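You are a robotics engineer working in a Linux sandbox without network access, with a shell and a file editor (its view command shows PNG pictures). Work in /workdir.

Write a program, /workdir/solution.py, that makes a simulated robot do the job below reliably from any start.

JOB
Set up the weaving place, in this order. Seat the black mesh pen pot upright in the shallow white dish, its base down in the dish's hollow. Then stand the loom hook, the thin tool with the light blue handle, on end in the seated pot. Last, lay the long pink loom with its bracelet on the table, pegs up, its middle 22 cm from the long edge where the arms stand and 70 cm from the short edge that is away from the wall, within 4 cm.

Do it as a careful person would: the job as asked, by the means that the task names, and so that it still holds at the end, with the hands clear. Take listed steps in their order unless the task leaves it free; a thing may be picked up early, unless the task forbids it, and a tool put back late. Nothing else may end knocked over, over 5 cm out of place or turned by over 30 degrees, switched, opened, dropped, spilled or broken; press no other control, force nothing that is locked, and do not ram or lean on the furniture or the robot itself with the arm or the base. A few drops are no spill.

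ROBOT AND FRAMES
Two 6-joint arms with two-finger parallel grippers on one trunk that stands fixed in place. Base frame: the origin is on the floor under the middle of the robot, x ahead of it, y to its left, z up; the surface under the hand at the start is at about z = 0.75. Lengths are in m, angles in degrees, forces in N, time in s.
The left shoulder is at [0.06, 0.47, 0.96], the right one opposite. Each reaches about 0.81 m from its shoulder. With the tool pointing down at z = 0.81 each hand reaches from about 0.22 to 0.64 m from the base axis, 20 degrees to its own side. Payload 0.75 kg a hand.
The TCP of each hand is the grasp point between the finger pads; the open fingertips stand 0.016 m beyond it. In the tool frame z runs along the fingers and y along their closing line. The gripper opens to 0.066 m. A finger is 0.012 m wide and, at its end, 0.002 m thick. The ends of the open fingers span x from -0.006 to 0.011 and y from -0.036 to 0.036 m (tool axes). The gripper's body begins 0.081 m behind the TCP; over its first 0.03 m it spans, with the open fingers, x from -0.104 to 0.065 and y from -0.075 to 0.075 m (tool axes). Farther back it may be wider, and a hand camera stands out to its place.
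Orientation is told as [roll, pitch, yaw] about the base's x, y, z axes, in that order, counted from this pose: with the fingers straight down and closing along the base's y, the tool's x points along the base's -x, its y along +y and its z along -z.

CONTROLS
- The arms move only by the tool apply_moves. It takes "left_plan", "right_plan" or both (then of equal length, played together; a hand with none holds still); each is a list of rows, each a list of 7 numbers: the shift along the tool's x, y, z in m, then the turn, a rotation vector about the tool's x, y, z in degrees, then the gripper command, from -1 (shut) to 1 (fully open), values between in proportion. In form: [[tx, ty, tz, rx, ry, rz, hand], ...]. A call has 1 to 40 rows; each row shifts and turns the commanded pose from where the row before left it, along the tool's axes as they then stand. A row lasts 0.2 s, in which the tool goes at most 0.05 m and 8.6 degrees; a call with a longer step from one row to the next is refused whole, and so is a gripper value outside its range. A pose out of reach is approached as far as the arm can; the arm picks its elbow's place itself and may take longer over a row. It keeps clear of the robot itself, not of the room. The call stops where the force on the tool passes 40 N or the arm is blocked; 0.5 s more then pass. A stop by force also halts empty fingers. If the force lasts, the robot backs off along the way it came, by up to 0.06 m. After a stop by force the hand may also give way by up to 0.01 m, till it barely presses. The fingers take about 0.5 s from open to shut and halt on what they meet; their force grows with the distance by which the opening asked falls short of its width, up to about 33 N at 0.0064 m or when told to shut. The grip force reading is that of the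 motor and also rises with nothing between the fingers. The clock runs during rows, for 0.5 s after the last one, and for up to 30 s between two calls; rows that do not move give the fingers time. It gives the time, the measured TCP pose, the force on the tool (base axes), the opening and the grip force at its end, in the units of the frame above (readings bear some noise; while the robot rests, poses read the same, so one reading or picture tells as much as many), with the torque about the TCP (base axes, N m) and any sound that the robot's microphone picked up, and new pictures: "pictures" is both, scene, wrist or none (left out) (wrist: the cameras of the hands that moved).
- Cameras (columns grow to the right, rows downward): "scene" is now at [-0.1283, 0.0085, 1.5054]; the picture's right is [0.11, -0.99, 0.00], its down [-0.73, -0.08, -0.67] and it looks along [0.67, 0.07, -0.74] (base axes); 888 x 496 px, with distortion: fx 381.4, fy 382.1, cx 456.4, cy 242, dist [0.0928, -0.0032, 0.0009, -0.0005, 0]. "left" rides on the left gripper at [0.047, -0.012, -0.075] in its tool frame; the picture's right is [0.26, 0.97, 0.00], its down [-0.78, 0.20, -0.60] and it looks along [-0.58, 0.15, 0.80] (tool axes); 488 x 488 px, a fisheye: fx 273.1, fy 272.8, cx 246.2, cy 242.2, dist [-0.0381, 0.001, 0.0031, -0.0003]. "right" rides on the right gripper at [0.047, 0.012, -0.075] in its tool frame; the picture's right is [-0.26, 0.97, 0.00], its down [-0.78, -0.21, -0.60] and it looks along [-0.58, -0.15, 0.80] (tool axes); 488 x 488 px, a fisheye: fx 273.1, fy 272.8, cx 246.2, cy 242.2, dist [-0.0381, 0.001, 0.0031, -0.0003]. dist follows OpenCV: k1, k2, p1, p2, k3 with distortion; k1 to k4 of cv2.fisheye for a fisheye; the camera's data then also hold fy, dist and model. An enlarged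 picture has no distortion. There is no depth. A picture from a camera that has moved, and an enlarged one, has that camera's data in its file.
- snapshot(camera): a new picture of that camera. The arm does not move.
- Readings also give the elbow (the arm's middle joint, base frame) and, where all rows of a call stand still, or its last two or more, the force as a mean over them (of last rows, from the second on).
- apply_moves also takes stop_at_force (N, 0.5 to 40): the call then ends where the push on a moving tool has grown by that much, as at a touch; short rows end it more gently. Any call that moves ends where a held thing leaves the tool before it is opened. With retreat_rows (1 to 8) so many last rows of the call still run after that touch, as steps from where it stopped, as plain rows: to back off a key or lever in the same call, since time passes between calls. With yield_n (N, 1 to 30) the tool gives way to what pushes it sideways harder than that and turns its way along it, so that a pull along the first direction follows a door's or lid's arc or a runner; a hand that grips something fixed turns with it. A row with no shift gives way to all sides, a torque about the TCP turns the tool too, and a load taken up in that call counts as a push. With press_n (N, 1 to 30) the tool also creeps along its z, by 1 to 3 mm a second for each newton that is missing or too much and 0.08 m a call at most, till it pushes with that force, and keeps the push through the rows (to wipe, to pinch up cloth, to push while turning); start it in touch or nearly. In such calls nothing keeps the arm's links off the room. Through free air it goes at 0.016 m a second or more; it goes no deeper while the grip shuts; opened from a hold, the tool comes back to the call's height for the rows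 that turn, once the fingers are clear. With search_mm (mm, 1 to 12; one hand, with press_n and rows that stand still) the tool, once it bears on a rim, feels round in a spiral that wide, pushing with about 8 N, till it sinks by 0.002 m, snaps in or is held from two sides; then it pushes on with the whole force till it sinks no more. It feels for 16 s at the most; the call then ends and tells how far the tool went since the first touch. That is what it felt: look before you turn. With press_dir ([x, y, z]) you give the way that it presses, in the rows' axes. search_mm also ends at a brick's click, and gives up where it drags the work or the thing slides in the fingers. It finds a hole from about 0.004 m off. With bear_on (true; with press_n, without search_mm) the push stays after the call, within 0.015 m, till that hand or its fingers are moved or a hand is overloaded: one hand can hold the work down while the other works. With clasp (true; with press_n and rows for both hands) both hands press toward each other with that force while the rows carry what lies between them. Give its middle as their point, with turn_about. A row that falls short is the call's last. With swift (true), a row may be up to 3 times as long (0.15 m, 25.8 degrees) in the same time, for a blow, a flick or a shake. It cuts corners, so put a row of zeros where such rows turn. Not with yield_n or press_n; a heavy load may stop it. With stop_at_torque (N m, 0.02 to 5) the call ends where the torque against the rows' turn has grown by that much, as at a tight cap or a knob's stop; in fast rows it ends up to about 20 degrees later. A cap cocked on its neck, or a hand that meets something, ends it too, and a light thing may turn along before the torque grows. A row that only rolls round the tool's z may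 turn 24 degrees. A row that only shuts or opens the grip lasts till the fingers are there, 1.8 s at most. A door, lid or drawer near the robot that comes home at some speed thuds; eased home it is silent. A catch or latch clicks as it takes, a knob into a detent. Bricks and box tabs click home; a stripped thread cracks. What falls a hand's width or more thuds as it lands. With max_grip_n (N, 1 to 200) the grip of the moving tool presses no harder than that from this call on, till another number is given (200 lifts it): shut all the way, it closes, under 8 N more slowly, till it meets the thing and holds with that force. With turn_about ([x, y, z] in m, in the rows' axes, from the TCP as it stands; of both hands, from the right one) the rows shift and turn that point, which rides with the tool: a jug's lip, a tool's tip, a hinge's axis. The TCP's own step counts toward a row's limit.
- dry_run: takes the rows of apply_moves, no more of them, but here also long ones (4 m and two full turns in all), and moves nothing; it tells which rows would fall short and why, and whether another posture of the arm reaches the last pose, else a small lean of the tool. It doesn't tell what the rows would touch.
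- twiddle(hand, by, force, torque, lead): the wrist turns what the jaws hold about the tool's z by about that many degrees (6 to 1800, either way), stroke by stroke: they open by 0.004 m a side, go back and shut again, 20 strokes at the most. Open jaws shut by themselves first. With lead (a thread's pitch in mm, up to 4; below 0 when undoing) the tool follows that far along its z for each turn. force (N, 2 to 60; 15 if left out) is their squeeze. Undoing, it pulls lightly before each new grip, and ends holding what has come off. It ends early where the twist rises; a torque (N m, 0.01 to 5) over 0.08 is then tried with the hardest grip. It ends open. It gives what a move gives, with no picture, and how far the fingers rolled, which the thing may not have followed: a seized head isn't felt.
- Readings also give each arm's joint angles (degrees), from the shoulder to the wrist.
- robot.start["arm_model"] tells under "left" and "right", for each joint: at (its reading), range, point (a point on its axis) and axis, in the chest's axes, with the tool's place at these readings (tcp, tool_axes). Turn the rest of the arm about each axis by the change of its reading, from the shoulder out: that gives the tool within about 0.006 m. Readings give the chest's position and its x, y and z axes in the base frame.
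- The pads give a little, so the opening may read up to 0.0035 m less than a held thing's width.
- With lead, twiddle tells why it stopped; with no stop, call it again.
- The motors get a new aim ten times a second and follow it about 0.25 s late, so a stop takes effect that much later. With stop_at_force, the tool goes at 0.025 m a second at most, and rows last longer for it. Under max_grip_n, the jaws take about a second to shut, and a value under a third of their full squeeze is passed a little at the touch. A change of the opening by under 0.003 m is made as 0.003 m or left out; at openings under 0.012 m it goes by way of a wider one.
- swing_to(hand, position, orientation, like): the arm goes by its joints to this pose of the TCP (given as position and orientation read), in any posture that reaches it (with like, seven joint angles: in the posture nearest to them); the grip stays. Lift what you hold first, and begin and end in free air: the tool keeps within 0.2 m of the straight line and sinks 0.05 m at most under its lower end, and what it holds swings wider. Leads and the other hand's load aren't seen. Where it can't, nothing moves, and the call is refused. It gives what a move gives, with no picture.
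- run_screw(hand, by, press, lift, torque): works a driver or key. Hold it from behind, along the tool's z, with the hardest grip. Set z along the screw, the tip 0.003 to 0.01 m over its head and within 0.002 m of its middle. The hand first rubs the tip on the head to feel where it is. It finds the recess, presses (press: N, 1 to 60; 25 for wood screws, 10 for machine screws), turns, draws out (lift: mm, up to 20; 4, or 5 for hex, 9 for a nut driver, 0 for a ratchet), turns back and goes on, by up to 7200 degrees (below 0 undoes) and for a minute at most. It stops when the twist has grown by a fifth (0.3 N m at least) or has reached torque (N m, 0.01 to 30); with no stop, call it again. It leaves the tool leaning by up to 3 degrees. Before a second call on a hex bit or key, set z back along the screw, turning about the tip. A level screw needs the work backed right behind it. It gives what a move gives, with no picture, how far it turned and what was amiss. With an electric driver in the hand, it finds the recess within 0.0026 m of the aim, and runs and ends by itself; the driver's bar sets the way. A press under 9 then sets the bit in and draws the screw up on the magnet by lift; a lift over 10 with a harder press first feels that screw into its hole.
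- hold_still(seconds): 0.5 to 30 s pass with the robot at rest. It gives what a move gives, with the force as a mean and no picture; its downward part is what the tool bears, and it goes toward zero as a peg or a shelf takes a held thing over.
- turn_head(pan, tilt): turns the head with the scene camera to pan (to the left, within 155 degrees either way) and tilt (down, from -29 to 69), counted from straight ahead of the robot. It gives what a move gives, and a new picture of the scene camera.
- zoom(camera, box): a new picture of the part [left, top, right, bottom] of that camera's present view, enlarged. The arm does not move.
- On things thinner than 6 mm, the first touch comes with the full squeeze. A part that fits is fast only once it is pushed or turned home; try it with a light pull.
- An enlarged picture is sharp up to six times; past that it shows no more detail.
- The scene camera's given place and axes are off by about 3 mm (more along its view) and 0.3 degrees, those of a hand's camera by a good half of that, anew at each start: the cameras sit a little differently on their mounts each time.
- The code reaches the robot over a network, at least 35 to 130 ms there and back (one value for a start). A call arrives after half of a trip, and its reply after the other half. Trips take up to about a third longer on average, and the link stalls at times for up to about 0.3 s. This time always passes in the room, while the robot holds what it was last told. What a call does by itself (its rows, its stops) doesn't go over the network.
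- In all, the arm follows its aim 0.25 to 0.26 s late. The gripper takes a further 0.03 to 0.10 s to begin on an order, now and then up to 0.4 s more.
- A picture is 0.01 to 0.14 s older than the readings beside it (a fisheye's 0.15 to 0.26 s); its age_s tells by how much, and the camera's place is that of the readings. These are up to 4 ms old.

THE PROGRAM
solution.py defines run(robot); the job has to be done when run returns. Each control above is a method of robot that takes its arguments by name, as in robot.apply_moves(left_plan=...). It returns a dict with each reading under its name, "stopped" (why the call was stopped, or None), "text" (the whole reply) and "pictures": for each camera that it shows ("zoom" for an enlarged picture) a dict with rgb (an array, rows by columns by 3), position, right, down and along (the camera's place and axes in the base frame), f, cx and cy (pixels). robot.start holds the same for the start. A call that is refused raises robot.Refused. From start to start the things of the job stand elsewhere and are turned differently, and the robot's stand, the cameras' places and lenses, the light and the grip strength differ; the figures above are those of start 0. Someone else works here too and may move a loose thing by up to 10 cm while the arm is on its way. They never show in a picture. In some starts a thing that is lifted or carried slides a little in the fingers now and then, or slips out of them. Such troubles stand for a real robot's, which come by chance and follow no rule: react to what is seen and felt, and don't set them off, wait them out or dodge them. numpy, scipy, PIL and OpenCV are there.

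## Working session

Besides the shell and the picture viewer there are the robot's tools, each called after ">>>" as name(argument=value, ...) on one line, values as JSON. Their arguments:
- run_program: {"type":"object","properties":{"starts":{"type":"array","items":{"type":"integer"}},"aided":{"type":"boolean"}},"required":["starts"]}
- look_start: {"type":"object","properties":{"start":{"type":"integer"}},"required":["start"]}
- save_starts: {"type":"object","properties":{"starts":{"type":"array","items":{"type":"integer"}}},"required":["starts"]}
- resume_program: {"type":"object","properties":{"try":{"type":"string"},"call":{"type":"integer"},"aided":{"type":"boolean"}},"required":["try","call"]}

Start 0 reads:
time: 0.0
left_position: [0.2785, 0.0818, 1.0601]
left_orientation: [0.7, 0.4, 0.0]
left_wrist_force: [-0.5, 0.8, 0.2]
left_torque: [0.05, 0.02, 0.01]
left_opening: 0.066
left_gripper_force: 0.1
left_joint angles: [60.6, 18.2, 0.0, 65.4, 0.0, 97.2, 60.5]
left_elbow: [0.1339, 0.3388, 1.2261]
right_position: [0.3662, -0.2021, 1.0259]
right_orientation: [-0.5, 0.4, 0.0]
right_wrist_force: [0.4, 0.6, 0.3]
right_torque: [-0.02, -0.04, 0.06]
right_opening: 0.066
right_gripper_force: 0.0
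right_joint angles: [41.2, 9.8, 0.0, 84.0, 0.0, 86.9, 41.1]
right_elbow: [0.1419, -0.3979, 1.2461]
chest position: [-0.0001, -0.0001, 0.9601]
chest axes: [[1.0, -0.0002, 0.0], [0.0002, 1.0, 0.0], [0.0, 0.0, 1.0]]
head pan, tilt: [6.1, 47.6]
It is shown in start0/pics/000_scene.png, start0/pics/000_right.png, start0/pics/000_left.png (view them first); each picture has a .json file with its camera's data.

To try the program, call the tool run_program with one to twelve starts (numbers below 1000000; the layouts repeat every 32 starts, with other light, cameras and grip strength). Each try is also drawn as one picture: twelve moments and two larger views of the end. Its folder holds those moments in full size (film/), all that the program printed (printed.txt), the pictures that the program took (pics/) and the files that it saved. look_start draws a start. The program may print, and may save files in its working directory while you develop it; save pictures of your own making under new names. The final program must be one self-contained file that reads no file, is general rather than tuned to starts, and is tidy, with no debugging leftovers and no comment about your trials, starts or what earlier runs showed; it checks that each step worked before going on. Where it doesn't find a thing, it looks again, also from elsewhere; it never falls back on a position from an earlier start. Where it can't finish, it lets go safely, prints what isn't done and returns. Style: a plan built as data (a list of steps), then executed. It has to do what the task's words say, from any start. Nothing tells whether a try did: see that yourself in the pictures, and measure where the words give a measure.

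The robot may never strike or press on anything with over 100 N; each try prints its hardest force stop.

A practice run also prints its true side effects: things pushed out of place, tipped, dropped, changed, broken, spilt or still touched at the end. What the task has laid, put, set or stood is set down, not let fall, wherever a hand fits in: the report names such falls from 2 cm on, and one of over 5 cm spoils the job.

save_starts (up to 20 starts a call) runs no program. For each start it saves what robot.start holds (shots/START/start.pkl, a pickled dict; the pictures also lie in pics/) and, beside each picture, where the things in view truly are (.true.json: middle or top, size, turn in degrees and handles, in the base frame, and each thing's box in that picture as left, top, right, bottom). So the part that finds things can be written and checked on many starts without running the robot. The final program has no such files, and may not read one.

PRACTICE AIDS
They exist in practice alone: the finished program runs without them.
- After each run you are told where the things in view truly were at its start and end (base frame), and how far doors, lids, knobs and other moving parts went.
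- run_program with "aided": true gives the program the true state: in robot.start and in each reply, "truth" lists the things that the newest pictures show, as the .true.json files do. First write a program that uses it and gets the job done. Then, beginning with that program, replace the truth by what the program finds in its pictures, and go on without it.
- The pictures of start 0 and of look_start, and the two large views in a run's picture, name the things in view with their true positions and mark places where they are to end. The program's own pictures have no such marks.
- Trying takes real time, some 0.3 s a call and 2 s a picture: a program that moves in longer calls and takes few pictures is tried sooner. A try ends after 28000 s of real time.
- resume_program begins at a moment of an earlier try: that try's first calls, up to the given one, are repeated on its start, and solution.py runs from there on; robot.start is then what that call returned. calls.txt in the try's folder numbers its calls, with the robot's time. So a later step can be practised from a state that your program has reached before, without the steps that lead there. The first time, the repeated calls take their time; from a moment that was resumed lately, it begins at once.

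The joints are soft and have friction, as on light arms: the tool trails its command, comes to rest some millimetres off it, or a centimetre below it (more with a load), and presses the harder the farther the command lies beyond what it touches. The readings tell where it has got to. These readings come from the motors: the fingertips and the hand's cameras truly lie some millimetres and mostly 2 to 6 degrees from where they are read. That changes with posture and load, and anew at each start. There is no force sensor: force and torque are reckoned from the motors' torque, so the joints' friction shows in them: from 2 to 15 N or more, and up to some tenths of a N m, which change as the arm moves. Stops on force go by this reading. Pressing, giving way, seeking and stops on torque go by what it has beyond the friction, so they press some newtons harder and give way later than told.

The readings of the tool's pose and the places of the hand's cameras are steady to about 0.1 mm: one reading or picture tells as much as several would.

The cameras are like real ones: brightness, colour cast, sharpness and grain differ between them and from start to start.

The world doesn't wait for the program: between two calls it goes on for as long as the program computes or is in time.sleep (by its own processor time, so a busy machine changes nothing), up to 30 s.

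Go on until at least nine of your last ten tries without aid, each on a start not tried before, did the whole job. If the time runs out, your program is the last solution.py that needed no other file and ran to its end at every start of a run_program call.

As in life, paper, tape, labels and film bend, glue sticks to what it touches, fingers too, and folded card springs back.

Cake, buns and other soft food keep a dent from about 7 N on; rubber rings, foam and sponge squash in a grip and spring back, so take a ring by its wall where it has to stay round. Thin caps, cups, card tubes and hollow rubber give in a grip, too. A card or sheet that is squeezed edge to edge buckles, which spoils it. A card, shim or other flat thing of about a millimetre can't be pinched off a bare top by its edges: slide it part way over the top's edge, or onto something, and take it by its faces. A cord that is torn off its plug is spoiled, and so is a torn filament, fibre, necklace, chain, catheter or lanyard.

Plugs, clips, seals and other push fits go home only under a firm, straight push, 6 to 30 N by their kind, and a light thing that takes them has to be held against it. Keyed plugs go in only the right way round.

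```bash
cd /workdir; ls -laR . | head -50; cat start0/pics/*.json; nproc; free -g; python3 -c "import cv2, numpy, scipy; print(cv2.__version__, numpy.__version__, scipy.__version__)"
```

```text
.:
total 16
drwxr-xr-x  4 agent agent 4096 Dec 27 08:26 .
drwxr-xr-x 22 root  root  4096 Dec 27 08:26 ..
drwxr-xr-x  2 agent agent 4096 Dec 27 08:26 pics
drwxr-xr-x  3 agent agent 4096 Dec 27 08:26 start0

./pics:
total 8
drwxr-xr-x 2 agent agent 4096 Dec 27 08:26 .
drwxr-xr-x 4 agent agent 4096 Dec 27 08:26 ..

./start0:
total 12
drwxr-xr-x 3 agent agent 4096 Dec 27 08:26 .
drwxr-xr-x 4 agent agent 4096 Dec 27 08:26 ..
drwxr-xr-x 2 agent agent 4096 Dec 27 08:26 pics

./start0/pics:
total 1376
drwxr-xr-x 2 agent agent   4096 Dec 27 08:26 .
drwxr-xr-x 3 agent agent   4096 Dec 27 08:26 ..
-rw-r--r-- 1 agent agent    274 Jan  1  1970 000_left.json
-rw-r--r-- 1 agent agent 362375 Jan  1  1970 000_left.png
-rw-r--r-- 1 agent agent    274 Jan  1  1970 000_right.json
-rw-r--r-- 1 agent agent 372436 Jan  1  1970 000_right.png
-rw-r--r-- 1 agent agent    278 Jan  1  1970 000_scene.json
-rw-r--r-- 1 agent agent 648550 Jan  1  1970 000_scene.png
{"position": [0.2337, 0.0685, 1.1348], "right": [-0.2552, 0.9668, 0.0137], "down": [0.7796, 0.1974, 0.5944], "along": [0.5719, 0.1622, -0.8041], "f": 273.1, "cx": 246.2, "cy": 242.2, "fy": 272.8, "dist": [-0.0381, 0.001, 0.0031, -0.0003], "model": "fisheye", "age_s": 0.222}{"position": [0.3203, -0.1893, 1.1024], "right": [0.2553, 0.9668, -0.01], "down": [0.7804, -0.1999, 0.5923], "along": [0.5707, -0.159, -0.8056], "f": 273.1, "cx": 246.2, "cy": 242.2, "fy": 272.8, "dist": [-0.0381, 0.001, 0.0031, -0.0003], "model": "fisheye", "age_s": 0.161}{"position": [-0.1283, 0.0085, 1.5054], "right": [0.1063, -0.9943, 0.0], "down": [-0.7343, -0.0785, -0.6743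], "along": [0.6705, 0.0717, -0.7384], "f": 381.4, "cx": 456.4, "cy": 242.0, "fy": 382.1, "dist": [0.0928, -0.0032, 0.0009, -0.0005, 0], "model": "radial", "age_s": 0.054}2
               total        used        free      shared  buff/cache   available
Mem:               3           0           3           0           0           3
Swap:              0           0           0
4.12.0 2.3.5 1.16.1
```

View /workdir/start0/pics/000_scene.png

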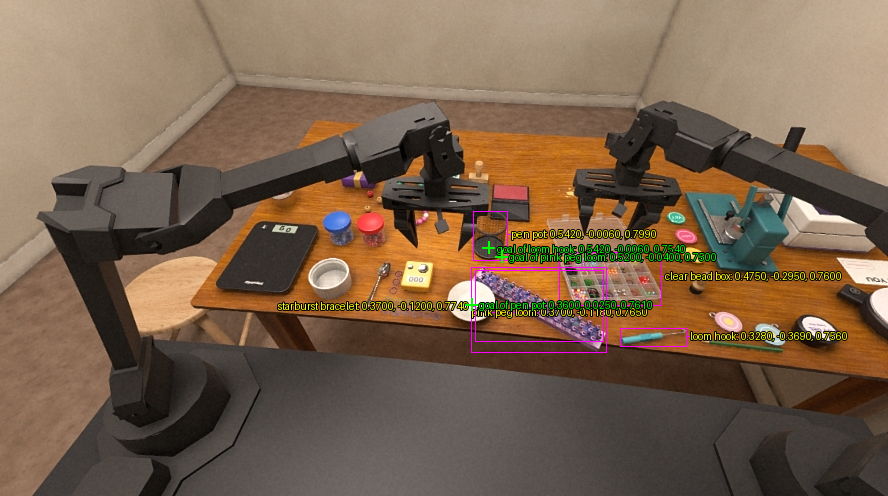

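View /workdir/start0/pics/000_right.png

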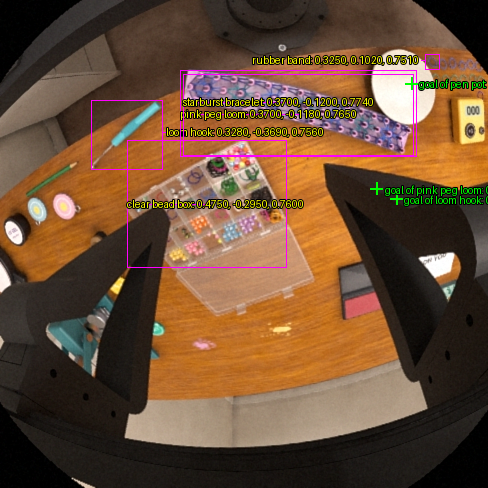

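View /workdir/start0/pics/000_left.png

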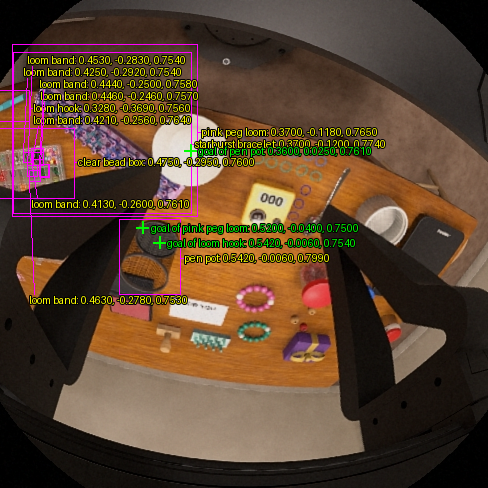

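>>> save_starts(starts=[0,1,2,3,4,5,6,7,8,9,10,11,12,13,14,15])

```text
shots/0: start.pkl, pics/000_scene.true.json, pics/000_right.true.json, pics/000_left.true.json
shots/1: start.pkl, pics/000_scene.true.json, pics/000_right.true.json, pics/000_left.true.json
shots/2: start.pkl, pics/000_scene.true.json, pics/000_right.true.json, pics/000_left.true.json
shots/3: start.pkl, pics/000_scene.true.json, pics/000_right.true.json, pics/000_left.true.json
shots/4: start.pkl, pics/000_scene.true.json, pics/000_right.true.json, pics/000_left.true.json
shots/5: start.pkl, pics/000_scene.true.json, pics/000_right.true.json, pics/000_left.true.json
shots/6: start.pkl, pics/000_scene.true.json, pics/000_right.true.json, pics/000_left.true.json
shots/7: start.pkl, pics/000_scene.true.json, pics/000_right.true.json, pics/000_left.true.json
shots/8: start.pkl, pics/000_scene.true.json, pics/000_right.true.json, pics/000_left.true.json
shots/9: start.pkl, pics/000_scene.true.json, pics/000_right.true.json, pics/000_left.true.json
shots/10: start.pkl, pics/000_scene.true.json, pics/000_right.true.json, pics/000_left.true.json
shots/11: start.pkl, pics/000_scene.true.json, pics/000_right.true.json, pics/000_left.true.json
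shots/12: start.pkl, pics/000_scene.true.json, pics/000_right.true.json, pics/000_left.true.json
shots/13: start.pkl, pics/000_scene.true.json, pics/000_right.true.json, pics/000_left.true.json
shots/14: start.pkl, pics/000_scene.true.json, pics/000_right.true.json, pics/000_left.true.json
shots/15: start.pkl, pics/000_scene.true.json, pics/000_right.true.json, pics/000_left.true.json
```

```bash
cd /workdir; ls shots/0/pics; cat shots/0/pics/000_scene.true.json; echo; python3 -c "
import pickle
s=pickle.load(open('shots/0/start.pkl','rb'))
for k,v in s.items():
    if k=='pictures':
        for c,p in v.items(): print(c,{a:(b.shape if hasattr(b,'shape') else b) for a,b in p.items()})
    else: print(k,repr(v))
"
```

```text
000_left.json
000_left.png
000_left.true.json
000_right.json
000_right.png
000_right.true.json
000_scene.json
000_scene.png
000_scene.true.json
{"time_s": 0.0, "things": [{"name": "pen pot", "centre": [0.542, -0.006, 0.799], "size": [0.08, 0.08, 0.098], "yaw": -21.0, "tilt": 0, "foot_top_z": [0.75, 0.848], "box": [473, 211, 507, 260]}, {"name": "dish", "top": [0.36, 0.025, 0.758], "size": [0.055, 0.055], "yaw": -90.0}, {"name": "loom hook", "centre": [0.328, -0.369, 0.756], "size": [0.143, 0.015, 0.012], "yaw": -74.0, "tilt": 0, "foot_top_z": [0.75, 0.762], "box": [620, 328, 686, 346]}, {"name": "pot", "top": [0.542, -0.006, 0.754], "size": [0.055, 0.055], "yaw": -21.0}, {"name": "pink peg loom", "centre": [0.37, -0.118, 0.765], "size": [0.046, 0.312, 0.03], "yaw": -27.0, "tilt": 0, "foot_top_z": [0.75, 0.78], "box": [471, 267, 606, 352]}, {"name": "craft table", "top": [0.58, -0.19, 0.75], "size": [1.6, 0.5], "yaw": -90.0}, {"name": "starburst bracelet", "centre": [0.37, -0.12, 0.774], "size": [0.04, 0.295, 0.008], "yaw": -27.0, "tilt": 0, "foot_top_z":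 [0.77, 0.779], "box": [475, 270, 603, 341]}, {"name": "loom band", "centre": [0.421, -0.256, 0.764], "size": [0.018, 0.021, 0.004], "yaw": -101.0, "tilt": 50, "foot_top_z": [0.753, 0.775]}, {"name": "loom band", "centre": [0.413, -0.26, 0.761], "size": [0.02, 0.019, 0.007], "yaw": -88.0, "tilt": 30, "foot_top_z": [0.751, 0.771]}, {"name": "loom band", "centre": [0.446, -0.246, 0.757], "size": [0.02, 0.02, 0.005], "yaw": -81.0, "tilt": 13, "foot_top_z": [0.752, 0.762]}, {"name": "loom band", "centre": [0.444, -0.25, 0.758], "size": [0.019, 0.019, 0.009], "yaw": -80.0, "tilt": 5, "foot_top_z": [0.752, 0.764]}, {"name": "loom band", "centre": [0.425, -0.292, 0.754], "size": [0.021, 0.016, 0.01], "yaw": -81.0, "tilt": 10, "foot_top_z": [0.748, 0.761]}, {"name": "loom band", "centre": [0.453, -0.283, 0.754], "size": [0.02, 0.019, 0.005], "yaw": -80.0, "tilt": 4, "foot_top_z": [0.75, 0.757]}, {"name": "loom band", "centre": [0.463, -0.278, 0.753], "size": [0.023, 0.017, 0.008], "yaw": -81.0, "tilt": 17, "foot_top_z": [0.747, 0.76]}, {"name": "clear bead box", "centre": [0.475, -0.295, 0.76], "size": [0.2, 0.135, 0.02], "yaw": -80.0, "tilt": 0, "foot_top_z": [0.75, 0.77], "box": [559, 252, 661, 305]}, {"name": "rubber band", "centre": [0.325, 0.102, 0.751], "corners": [[0.331, 0.097, 0.752], [0.33, 0.108, 0.754], [0.319, 0.107, 0.751], [0.32, 0.094, 0.751]], "top_z": 0.754}]}
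stopped None
text 'time: 0.0\nleft_position: [0.2785, 0.0818, 1.0601]\nleft_orientation: [0.7, 0.4, 0.0]\nleft_wrist_force: [-0.5, 0.8, 0.2]\nleft_torque: [0.05, 0.02, 0.01]\nleft_opening: 0.066\nleft_gripper_force: 0.1\nleft_joint angles: [60.6, 18.2, 0.0, 65.4, 0.0, 97.2, 60.5]\nleft_elbow: [0.1339, 0.3388, 1.2261]\nright_position: [0.3662, -0.2021, 1.0259]\nright_orientation: [-0.5, 0.4, 0.0]\nright_wrist_force: [0.4, 0.6, 0.3]\nright_torque: [-0.02, -0.04, 0.06]\nright_opening: 0.066\nright_gripper_force: 0.0\nright_joint angles: [41.2, 9.8, 0.0, 84.0, 0.0, 86.9, 41.1]\nright_elbow: [0.1419, -0.3979, 1.2461]\nchest position: [-0.0001, -0.0001, 0.9601]\nchest axes: [[1.0, -0.0002, 0.0], [0.0002, 1.0, 0.0], [0.0, 0.0, 1.0]]\nhead pan, tilt: [6.1, 47.6]'
time 0.0
left_position [0.2785, 0.0818, 1.0601]
left_orientation [0.7, 0.4, 0.0]
left_wrist_force [-0.5, 0.8, 0.2]
left_torque [0.05, 0.02, 0.01]
left_opening 0.066
left_gripper_force 0.1
left_joint angles [60.6, 18.2, 0.0, 65.4, 0.0, 97.2, 60.5]
left_elbow [0.1339, 0.3388, 1.2261]
right_position [0.3662, -0.2021, 1.0259]
right_orientation [-0.5, 0.4, 0.0]
right_wrist_force [0.4, 0.6, 0.3]
right_torque [-0.02, -0.04, 0.06]
right_opening 0.066
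right_gripper_force 0.0
right_joint angles [41.2, 9.8, 0.0, 84.0, 0.0, 86.9, 41.1]
right_elbow [0.1419, -0.3979, 1.2461]
chest position [-0.0001, -0.0001, 0.9601]
chest axes [[1.0, -0.0002, 0.0], [0.0002, 1.0, 0.0], [0.0, 0.0, 1.0]]
head pan, tilt [6.1, 47.6]
scene {'position': (3,), 'right': (3,), 'down': (3,), 'along': (3,), 'f': 381.4, 'cx': 456.4, 'cy': 242.0, 'fy': 382.1, 'dist': (5,), 'model': 'radial', 'age_s': 0.054, 'rgb': (496, 888, 3)}
right {'position': (3,), 'right': (3,), 'down': (3,), 'along': (3,), 'f': 273.1, 'cx': 246.2, 'cy': 242.2, 'fy': 272.8, 'dist': (4,), 'model': 'fisheye', 'age_s': 0.161, 'rgb': (488, 488, 3)}
left {'position': (3,), 'right': (3,), 'down': (3,), 'along': (3,), 'f': 273.1, 'cx': 246.2, 'cy': 242.2, 'fy': 272.8, 'dist': (4,), 'model': 'fisheye', 'age_s': 0.222, 'rgb': (488, 488, 3)}
arm_model {'left': {'at': [60.61, 18.17, 0.0, 65.42, 0.0, 97.21, 60.54], 'range': [[-175.0, 175.0], [-104.0, 70.0], [0.0, 0.0], [2.0, 178.0], [-175.0, 175.0], [-105.0, 126.0], [-175.0, 175.0]], 'point': [[0.06, 0.47, -0.048], [0.06, 0.47, 0.0], [0.06, 0.47, 0.0], [0.1337, 0.3392, 0.2665], [0.2312, 0.166, 0.2888], [0.28, 0.0794, 0.2999], [0.2792, 0.0807, 0.1952]], 'axis': [[0.0, 0.0, -1.0], [0.8713, 0.4907, 0.0], [0.0, 0.0, 0.0], [0.8713, 0.4907, 0.0], [-0.4876, 0.8659, -0.1115], [0.8713, 0.4907, 0.0], [0.007, -0.0123, 0.9999]], 'slides': [False, False, False, False, False, False, False], 'tcp': [0.2786, 0.0819, 0.1002], 'tool_axes': [[-1.0, 0.0005, 0.0062], [0.0005, 0.9999, 0.0123], [-0.0062, 0.0123, -0.9999]]}, 'right': {'at': [41.2, 9.78, 0.0, 84.04, -0.03, 86.86, 41.11], 'range': [[-175.0, 175.0], [-104.0, 70.0], [0.0, 0.0], [2.0, 178.0], [-175.0, 175.0], [-105.0, 126.0], [-175.0, 175.0]], 'point': [[0.06, -0.47, -0.0481], [0.06, -0.47, 0.0], [0.06,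 -0.47, 0.0], [0.1425, -0.3978, 0.2855], [0.2926, -0.2663, 0.2722], [0.3677, -0.2006, 0.2656], [0.3668, -0.2015, 0.1608]], 'axis': [[0.0, 0.0, 1.0], [-0.6587, 0.7524, 0.0], [0.0, 0.0, 0.0], [-0.6587, 0.7524, 0.0], [0.7508, 0.6572, -0.0665], [-0.6587, 0.7524, -0.0005], [-0.0085, -0.0081, -0.9999]], 'slides': [False, False, False, False, False, False, False], 'tcp': [0.3661, -0.2022, 0.0658], 'tool_axes': [[-1.0, -0.0008, 0.0077], [-0.0009, 1.0, -0.0081], [-0.0077, -0.0081, -0.9999]]}}
```

>>> save_starts(starts=[16,17,18,19,20,21,22,23,24,25,26,27,28,29,30,31])

```text
shots/16: start.pkl, pics/000_scene.true.json, pics/000_right.true.json, pics/000_left.true.json
shots/17: start.pkl, pics/000_scene.true.json, pics/000_right.true.json, pics/000_left.true.json
shots/18: start.pkl, pics/000_scene.true.json, pics/000_right.true.json, pics/000_left.true.json
shots/19: start.pkl, pics/000_scene.true.json, pics/000_right.true.json, pics/000_left.true.json
shots/20: start.pkl, pics/000_scene.true.json, pics/000_right.true.json, pics/000_left.true.json
shots/21: start.pkl, pics/000_scene.true.json, pics/000_right.true.json, pics/000_left.true.json
shots/22: start.pkl, pics/000_scene.true.json, pics/000_right.true.json, pics/000_left.true.json
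shots/23: start.pkl, pics/000_scene.true.json, pics/000_right.true.json, pics/000_left.true.json
shots/24: start.pkl, pics/000_scene.true.json, pics/000_right.true.json, pics/000_left.true.json
shots/25: start.pkl, pics/000_scene.true.json, pics/000_right.true.json, pics/000_left.true.json
shots/26: start.pkl, pics/000_scene.true.json, pics/000_right.true.json, pics/000_left.true.json
shots/27: start.pkl, pics/000_scene.true.json, pics/000_right.true.json, pics/000_left.true.json
shots/28: start.pkl, pics/000_scene.true.json, pics/000_right.true.json, pics/000_left.true.json
shots/29: start.pkl, pics/000_scene.true.json, pics/000_right.true.json, pics/000_left.true.json
shots/30: start.pkl, pics/000_scene.true.json, pics/000_right.true.json, pics/000_left.true.json
shots/31: start.pkl, pics/000_scene.true.json, pics/000_right.true.json, pics/000_left.true.json
```

```bash
cd /workdir; python3 -c "
import pickle,json
for i in range(32):
    s=pickle.load(open(f'shots/{i}/start.pkl','rb'))
    T={}
    for c in ['scene','left','right']:
        for t in json.load(open(f'shots/{i}/pics/000_{c}.true.json'))['things']:
            T.setdefault(t['name'],t)
    def f(n):
        t=T.get(n)
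        if not t: return 'none'
        p=t.get('centre',t.get('top'))
        return '%6.3f %6.3f %5.3f %5.0f'%(*p,t['yaw'])
    print(i,'pot',f('pen pot'),'|dish',f('dish'),'|hook',f('loom hook'),'|loom',f('pink peg loom'),'|tab',f('craft table'),'|box',f('clear bead box'))
for i in range(32):
    s=pickle.load(open(f'shots/{i}/start.pkl','rb'))
    print(i,s['left_position'],s['left_orientation'],s['right_position'],s['right_orientation'],s['head pan, tilt'],s['pictures']['scene']['position'],s['pictures']['scene']['f'],s['chest position'])
names=set()
for i in range(32):
    for c in ['scene','left','right']:
        for t in json.load(open(f'shots/{i}/pics/000_{c}.true.json'))['things']:
            names.add((t['name'],tuple(t.get('size',[])) if t['name']!='loom band' else ()))
for n in sorted(names): print(n)
"
```

```text
0 pot  0.542 -0.006 0.799   -21 |dish  0.360  0.025 0.758   -90 |hook  0.328 -0.369 0.756   -74 |loom  0.370 -0.118 0.765   -27 |tab  0.580 -0.190 0.750   -90 |box  0.475 -0.295 0.760   -80
1 pot  0.522  0.166 0.799    99 |dish  0.360  0.025 0.758   -90 |hook  0.367 -0.431 0.756  -176 |loom  0.370 -0.118 0.765   -27 |tab  0.580 -0.190 0.750   -90 |box none
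2 pot  0.532 -0.079 0.799    99 |dish  0.360  0.025 0.758   -90 |hook  0.340 -0.352 0.756   -90 |loom  0.370 -0.118 0.765   -27 |tab  0.580 -0.190 0.750   -90 |box none
3 pot  0.535 -0.030 0.799    56 |dish  0.360  0.025 0.758   -90 |hook  0.336 -0.357 0.756   107 |loom  0.370 -0.118 0.765   -27 |tab  0.580 -0.190 0.750   -90 |box none
4 pot  0.607  0.052 0.799    35 |dish  0.360  0.025 0.758   -90 |hook  0.340 -0.365 0.756    88 |loom  0.370 -0.118 0.765   -27 |tab  0.580 -0.190 0.750   -90 |box  0.475 -0.295 0.760   -80
5 pot  0.512  0.043 0.799    87 |dish  0.360 -0.025 0.758   -90 |hook  0.340 -0.402 0.756   -90 |loom  0.370 -0.168 0.765   -27 |tab  0.580 -0.240 0.750   -90 |box  0.475 -0.345 0.760   -80
6 pot  0.603  0.067 0.799    75 |dish  0.410  0.025 0.758   -90 |hook  0.390 -0.352 0.756   -90 |loom  0.420 -0.118 0.765   -27 |tab  0.630 -0.190 0.750   -90 |box none
7 pot  0.485 -0.101 0.799   -62 |dish  0.310  0.025 0.758   -90 |hook  0.290 -0.352 0.756   -90 |loom  0.320 -0.118 0.765   -27 |tab  0.530 -0.190 0.750   -90 |box none
8 pot  0.570  0.033 0.799   123 |dish  0.360  0.025 0.758   -90 |hook  0.336 -0.370 0.756  -116 |loom  0.370 -0.118 0.765   -27 |tab  0.580 -0.190 0.750   -90 |box  0.475 -0.295 0.760   -80
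9 pot  0.565 -0.083 0.799    63 |dish  0.360  0.025 0.758   -90 |hook  0.340 -0.352 0.756   -90 |loom  0.370 -0.118 0.765   -27 |tab  0.580 -0.190 0.750   -90 |box none
10 pot  0.590  0.043 0.799   -63 |dish  0.410  0.025 0.758   -90 |hook  0.390 -0.352 0.756   -90 |loom  0.420 -0.118 0.765   -27 |tab  0.630 -0.190 0.750   -90 |box  0.525 -0.295 0.760   -80
11 pot  0.620  0.084 0.799    83 |dish  0.360  0.025 0.758   -90 |hook  0.340 -0.352 0.756   -90 |loom  0.370 -0.118 0.765   -27 |tab  0.580 -0.190 0.750   -90 |box  0.475 -0.295 0.760   -80
12 pot  0.575  0.064 0.799   167 |dish  0.310  0.025 0.758   -90 |hook  0.290 -0.352 0.756   -90 |loom  0.320 -0.118 0.765   -27 |tab  0.530 -0.190 0.750   -90 |box none
13 pot  0.618  0.103 0.799   172 |dish  0.360  0.025 0.758   -90 |hook  0.340 -0.352 0.756   -90 |loom  0.370 -0.118 0.765   -27 |tab  0.580 -0.190 0.750   -90 |box none
14 pot  0.485 -0.086 0.799    40 |dish  0.310  0.025 0.758   -90 |hook  0.271 -0.356 0.756   -97 |loom  0.320 -0.118 0.765   -27 |tab  0.530 -0.190 0.750   -90 |box none
15 pot  0.594 -0.017 0.799    16 |dish  0.360  0.025 0.758   -90 |hook  0.336 -0.370 0.756    81 |loom  0.370 -0.118 0.765   -27 |tab  0.580 -0.190 0.750   -90 |box  0.475 -0.295 0.760   -80
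16 pot  0.545 -0.009 0.799   -62 |dish  0.360  0.025 0.758   -90 |hook  0.335 -0.358 0.756   104 |loom  0.370 -0.118 0.765   -27 |tab  0.580 -0.190 0.750   -90 |box none
17 pot  0.487 -0.068 0.799   -11 |dish  0.310 -0.025 0.758   -90 |hook  0.290 -0.402 0.756   -90 |loom  0.320 -0.168 0.765   -27 |tab  0.530 -0.240 0.750   -90 |box none
18 pot  0.541  0.070 0.799  -159 |dish  0.360  0.025 0.758   -90 |hook  0.340 -0.352 0.756   -90 |loom  0.370 -0.118 0.765   -27 |tab  0.580 -0.190 0.750   -90 |box none
19 pot  0.495 -0.021 0.799    17 |dish  0.310  0.025 0.758   -90 |hook  0.290 -0.352 0.756   -90 |loom  0.320 -0.118 0.765   -27 |tab  0.530 -0.190 0.750   -90 |box  0.425 -0.295 0.760   -80
20 pot  0.509 -0.003 0.799   -90 |dish  0.310  0.025 0.758   -90 |hook  0.290 -0.352 0.756   -90 |loom  0.320 -0.118 0.765   -27 |tab  0.530 -0.190 0.750   -90 |box none
21 pot  0.540  0.018 0.799   -51 |dish  0.310  0.025 0.758   -90 |hook  0.311 -0.393 0.756   -94 |loom  0.320 -0.118 0.765   -27 |tab  0.530 -0.190 0.750   -90 |box  0.425 -0.295 0.760   -80
22 pot  0.502  0.088 0.799   119 |dish  0.310  0.025 0.758   -90 |hook  0.290 -0.352 0.756   -90 |loom  0.320 -0.118 0.765   -27 |tab  0.530 -0.190 0.750   -90 |box none
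23 pot  0.482  0.058 0.799   -88 |dish  0.310  0.025 0.758   -90 |hook  0.290 -0.352 0.756   -90 |loom  0.320 -0.118 0.765   -27 |tab  0.530 -0.190 0.750   -90 |box none
24 pot  0.579  0.035 0.799   -61 |dish  0.360  0.025 0.758   -90 |hook  0.360 -0.377 0.756    91 |loom  0.370 -0.118 0.765   -27 |tab  0.580 -0.190 0.750   -90 |box none
25 pot  0.656  0.089 0.799   170 |dish  0.410  0.025 0.758   -90 |hook  0.390 -0.352 0.756   -90 |loom  0.420 -0.118 0.765   -27 |tab  0.630 -0.190 0.750   -90 |box  0.525 -0.295 0.760   -80
26 pot  0.594 -0.091 0.799   -50 |dish  0.410  0.025 0.758   -90 |hook  0.373 -0.368 0.756   -96 |loom  0.420 -0.118 0.765   -27 |tab  0.630 -0.190 0.750   -90 |box none
27 pot  0.561  0.079 0.799   -16 |dish  0.360  0.025 0.758   -90 |hook  0.341 -0.355 0.756    66 |loom  0.370 -0.118 0.765   -27 |tab  0.580 -0.190 0.750   -90 |box none
28 pot  0.474  0.150 0.799    81 |dish  0.310  0.025 0.758   -90 |hook  0.294 -0.355 0.756    90 |loom  0.320 -0.118 0.765   -27 |tab  0.530 -0.190 0.750   -90 |box none
29 pot  0.575  0.002 0.799  -147 |dish  0.360  0.025 0.758   -90 |hook  0.340 -0.352 0.756   -90 |loom  0.370 -0.118 0.765   -27 |tab  0.580 -0.190 0.750   -90 |box none
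30 pot  0.595  0.081 0.799   -15 |dish  0.360  0.025 0.758   -90 |hook  0.340 -0.352 0.756   -90 |loom  0.370 -0.118 0.765   -27 |tab  0.580 -0.190 0.750   -90 |box  0.475 -0.295 0.760   -80
31 pot  0.540  0.003 0.799    90 |dish  0.360  0.025 0.758   -90 |hook  0.340 -0.352 0.756   -90 |loom  0.370 -0.118 0.765   -27 |tab  0.580 -0.190 0.750   -90 |box none
0 [0.2785, 0.0818, 1.0601] [0.7, 0.4, 0.0] [0.3662, -0.2021, 1.0259] [-0.5, 0.4, 0.0] [6.1, 47.6] [-0.1283  0.0085  1.5054] 381.4 [-0.0001, -0.0001, 0.9601]
1 [0.3322, 0.1237, 1.0215] [0.4, 0.4, -0.1] [0.3977, -0.197, 0.9983] [-0.4, 0.7, 0.1] [4.9, 57.5] [-0.1377  0.006   1.4926] 315.1 [0.0, 0.0, 0.96]
2 [0.3527, 0.0316, 1.0244] [0.7, 0.6, -0.1] [0.3557, -0.2208, 1.0686] [-0.4, 0.4, 0.1] [14.6, 57.1] [-0.1394  0.0176  1.493 ] 382.8 [-0.0, -0.0001, 0.9599]
3 [0.3368, 0.1089, 1.0238] [0.6, 0.4, 0.0] [0.3716, -0.2535, 1.0754] [-0.3, 0.5, 0.1] [16.8, 63.1] [-0.1467  0.0182  1.4861] 353.8 [0.0001, 0.0002, 0.9597]
4 [0.3502, 0.6863, 0.9915] [-1.3, 1.9, -0.1] [0.3591, -0.2139, 1.0475] [-0.4, 0.6, 0.0] [10.1, 55.1] [-0.1362  0.0127  1.4954] 360.9 [-0.0001, -0.0, 0.9601]
5 [0.3649, 0.6683, 1.038] [-1.1, 1.8, 0.0] [0.3446, -0.2372, 1.0987] [-0.4, 0.4, 0.1] [1.3, 53.1] [-0.133   0.0017  1.498 ] 377.5 [0.0, -0.0001, 0.9599]
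6 [0.3303, 0.1289, 1.0522] [0.5, 0.4, 0.0] [0.3759, -0.1824, 0.9984] [-0.5, 0.6, 0.1] [8.9, 49.5] [-0.1305  0.0119  1.5029] 379.5 [0.0, 0.0, 0.9601]
7 [0.3495, 0.0567, 0.9967] [0.8, 0.4, 0.0] [0.3413, -0.2417, 1.0921] [-0.4, 0.4, 0.0] [13.0, 56.4] [-0.1381  0.0159  1.4939] 348.8 [-0.0, -0.0001, 0.96]
8 [0.3523, 0.6835, 0.9858] [-1.3, 1.8, 0.0] [0.2984, -0.1916, 1.1071] [-0.4, 0.2, 0.0] [5.0, 50.4] [-0.1307  0.0067  1.5017] 393.9 [0.0001, 0.0001, 0.9599]
9 [0.3509, 0.0468, 1.0288] [0.7, 0.6, -0.1] [0.3458, -0.2353, 1.0727] [-0.4, 0.5, 0.0] [10.3, 60.1] [-0.1416  0.012   1.4894] 367.9 [0.0001, 0.0001, 0.9601]
10 [0.3475, 0.6904, 0.9918] [-1.3, 1.7, 0.0] [0.3622, -0.2098, 1.0361] [-0.3, 0.4, 0.2] [7.3, 43.9] [-0.1255  0.0104  1.5105] 331.4 [0.0002, -0.0001, 0.96]
11 [0.342, 0.7009, 1.0508] [-1.2, 1.6, 0.0] [0.3167, -0.1588, 1.0533] [-0.6, 0.4, 0.0] [7.6, 52.7] [-0.1332  0.0099  1.4986] 367.6 [0.0001, 0.0002, 0.9599]
12 [0.3286, 0.1324, 1.0482] [0.6, 0.5, 0.0] [0.3235, -0.1434, 1.036] [-0.5, 0.4, 0.0] [13.8, 56.8] [-0.1389  0.0168  1.4934] 337.8 [-0.0001, -0.0, 0.9599]
13 [0.3192, 0.154, 1.059] [0.6, 0.5, 0.0] [0.3801, -0.1748, 0.9993] [-0.4, 0.4, 0.0] [3.8, 47.9] [-0.1282  0.0052  1.5051] 287.7 [-0.0, 0.0001, 0.9601]
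14 [0.3529, 0.0324, 0.9968] [0.8, 0.5, -0.1] [0.4087, -0.3464, 1.0235] [-0.2, 0.5, 0.1] [9.1, 60.8] [-0.1421  0.0104  1.4887] 406.9 [0.0002, -0.0001, 0.96]
15 [0.2775, 0.0847, 1.0652] [0.5, 0.2, 0.0] [0.3906, -0.2276, 1.0235] [-0.4, 0.5, 0.1] [-0.4, 55.7] [-1.3560e-01 -5.0000e-04  1.4948e+00] 409.6 [-0.0, 0.0001, 0.9601]
16 [0.3394, 0.1023, 1.0372] [0.7, 0.5, 0.0] [0.369, -0.1971, 0.9988] [-0.5, 0.5, 0.0] [6.7, 53.7] [-0.1341  0.0086  1.4973] 360.5 [0.0001, -0.0, 0.9601]
17 [0.3533, 0.028, 0.9966] [0.7, 0.4, -0.1] [0.3432, -0.2396, 1.0921] [-0.4, 0.5, 0.0] [7.2, 47.3] [-0.1282  0.01    1.5059] 355.5 [-0.0002, 0.0002, 0.9599]
18 [0.3282, 0.1335, 0.9988] [0.6, 0.5, -0.1] [0.3768, -0.1824, 0.9988] [-0.4, 0.5, 0.0] [-1.8, 52.1] [-0.132  -0.0023  1.4994] 294.3 [0.0001, -0.0001, 0.96]
19 [0.2877, 0.0406, 1.0747] [0.8, 0.3, 0.0] [0.3834, -0.2987, 1.0433] [-0.2, 0.6, 0.1] [1.7, 44.6] [-0.1254  0.0024  1.5097] 312.5 [-0.0001, 0.0, 0.96]
20 [0.3497, 0.0568, 0.9975] [0.6, 0.4, -0.1] [0.3391, -0.2452, 1.0889] [-0.4, 0.5, 0.1] [22.0, 62.3] [-0.1477  0.024   1.4869] 291.7 [-0.0, 0.0, 0.96]
21 [0.3611, 0.6762, 1.067] [-1.2, 1.9, 0.0] [0.312, -0.1666, 1.0477] [-0.5, 0.5, 0.0] [-1.5, 51.4] [-0.1313 -0.002   1.5004] 314.8 [0.0001, 0.0, 0.9599]
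22 [0.3233, 0.1451, 1.0597] [0.6, 0.4, -0.1] [0.3078, -0.1754, 1.1167] [-0.5, 0.3, -0.1] [13.7, 46.2] [-0.129   0.0191  1.5073] 335.3 [-0.0002, 0.0001, 0.9599]
23 [0.2837, 0.0616, 1.0647] [0.7, 0.3, -0.1] [0.3716, -0.1914, 0.9994] [-0.4, 0.6, 0.0] [19.4, 55.6] [-0.1395  0.0237  1.4949] 325.5 [0.0001, -0.0, 0.9601]
24 [0.3364, 0.1109, 0.9977] [0.6, 0.5, -0.1] [0.374, -0.1868, 0.9992] [-0.4, 0.5, 0.0] [16.2, 50.2] [-0.1333  0.0214  1.5018] 294.2 [0.0, -0.0, 0.9601]
25 [0.3244, 0.1428, 1.0414] [0.5, 0.4, -0.1] [0.4192, -0.2223, 0.9981] [-0.6, 0.6, 0.1] [-4.1, 49.0] [-0.1293 -0.0056  1.5035] 300.8 [-0.0001, 0.0, 0.9599]
26 [0.3476, 0.0707, 0.9983] [0.6, 0.4, -0.1] [0.3573, -0.2174, 1.0216] [-0.4, 0.5, 0.1] [12.9, 50.6] [-0.1325  0.0171  1.5014] 287.1 [-0.0, 0.0001, 0.96]
27 [0.3327, 0.1221, 1.0429] [0.6, 0.4, -0.1] [0.3569, -0.2184, 1.0739] [-0.3, 0.4, 0.1] [-0.5, 40.4] [-1.2220e-01 -7.0000e-04  1.5157e+00] 290.9 [-0.0002, -0.0002, 0.96]
28 [0.3235, 0.1449, 1.0588] [0.6, 0.3, -0.1] [0.3094, -0.1727, 1.0599] [-0.6, 0.4, 0.1] [-3.9, 54.2] [-0.1342 -0.005   1.4967] 316.3 [0.0, -0.0001, 0.9602]
29 [0.338, 0.1067, 1.0259] [0.7, 0.5, 0.0] [0.3151, -0.1615, 1.0379] [-0.4, 0.4, 0.0] [-1.9, 58.4] [-0.1386 -0.0022  1.4914] 377.4 [0.0001, 0.0002, 0.96]
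30 [0.343, 0.6999, 1.0564] [-1.3, 1.6, 0.0] [0.3291, -0.1309, 0.9995] [-0.4, 0.3, 0.1] [7.6, 54.0] [-0.1345  0.0098  1.4969] 394.4 [-0.0001, -0.0001, 0.9599]
31 [0.3348, 0.1151, 1.0288] [0.5, 0.3, 0.0] [0.3439, -0.2383, 1.073] [-0.4, 0.4, 0.0] [-1.1, 52.8] [-1.3260e-01 -1.3000e-03  1.4985e+00] 347.2 [-0.0002, 0.0, 0.96]
('band counter', (0.068, 0.076, 0.028))
('bead bowl', (0.09, 0.088, 0.046))
('bead box lid', ())
('bead dish', (0.11, 0.11, 0.024))
('bead scale', (0.17, 0.22, 0.018))
('bead scale tare button', ())
('blue lid', (0.067, 0.067, 0.012))
('clear bead box', (0.2, 0.135, 0.02))
('clear key', ())
('count key', ())
('craft table', (1.6, 0.5))
('dial', ())
('dish', (0.055, 0.055))
('felt dauber', (0.026, 0.026, 0.064))
('kitchen timer', (0.062, 0.062, 0.034))
('letter bead', (0.007, 0.007, 0.007))
('loom band', ())
('loom hook', (0.143, 0.015, 0.012))
('pen pot', (0.08, 0.08, 0.098))
('pink peg loom', (0.046, 0.312, 0.03))
('pot', (0.055, 0.055))
('rubber band', ())
('starburst bracelet', (0.04, 0.295, 0.008))
('tub of blue beads', (0.062, 0.06, 0.066))
```

```bash
cd /workdir; mkdir -p v; python3 -c "
import pickle,cv2,numpy as np
for k in range(4):
    ims=[]
    for i in range(8*k,8*k+8):
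        s=pickle.load(open(f'shots/{i}/start.pkl','rb'))
        im=s['pictures']['scene']['rgb'][:,:,::-1].copy()
        cv2.putText(im,str(i),(10,40),0,1.2,(0,255,0),2)
        ims.append(im[60:420])
        cv2.putText(ims[-1],str(i),(10,40),0,1.2,(0,255,0),2)
    cv2.imwrite(f'v/sheet{k}.png',np.vstack([np.hstack(ims[j:j+2]) for j in range(0,8,2)]))
s=pickle.load(open(f'shots/0/start.pkl','rb'))
im=s['pictures']['scene']['rgb'][:,:,::-1]
cv2.imwrite('v/a.png',cv2.resize(im[120:400,280:780],None,fx=3,fy=3,interpolation=cv2.INTER_CUBIC))
"
```

```text
(no output)
```

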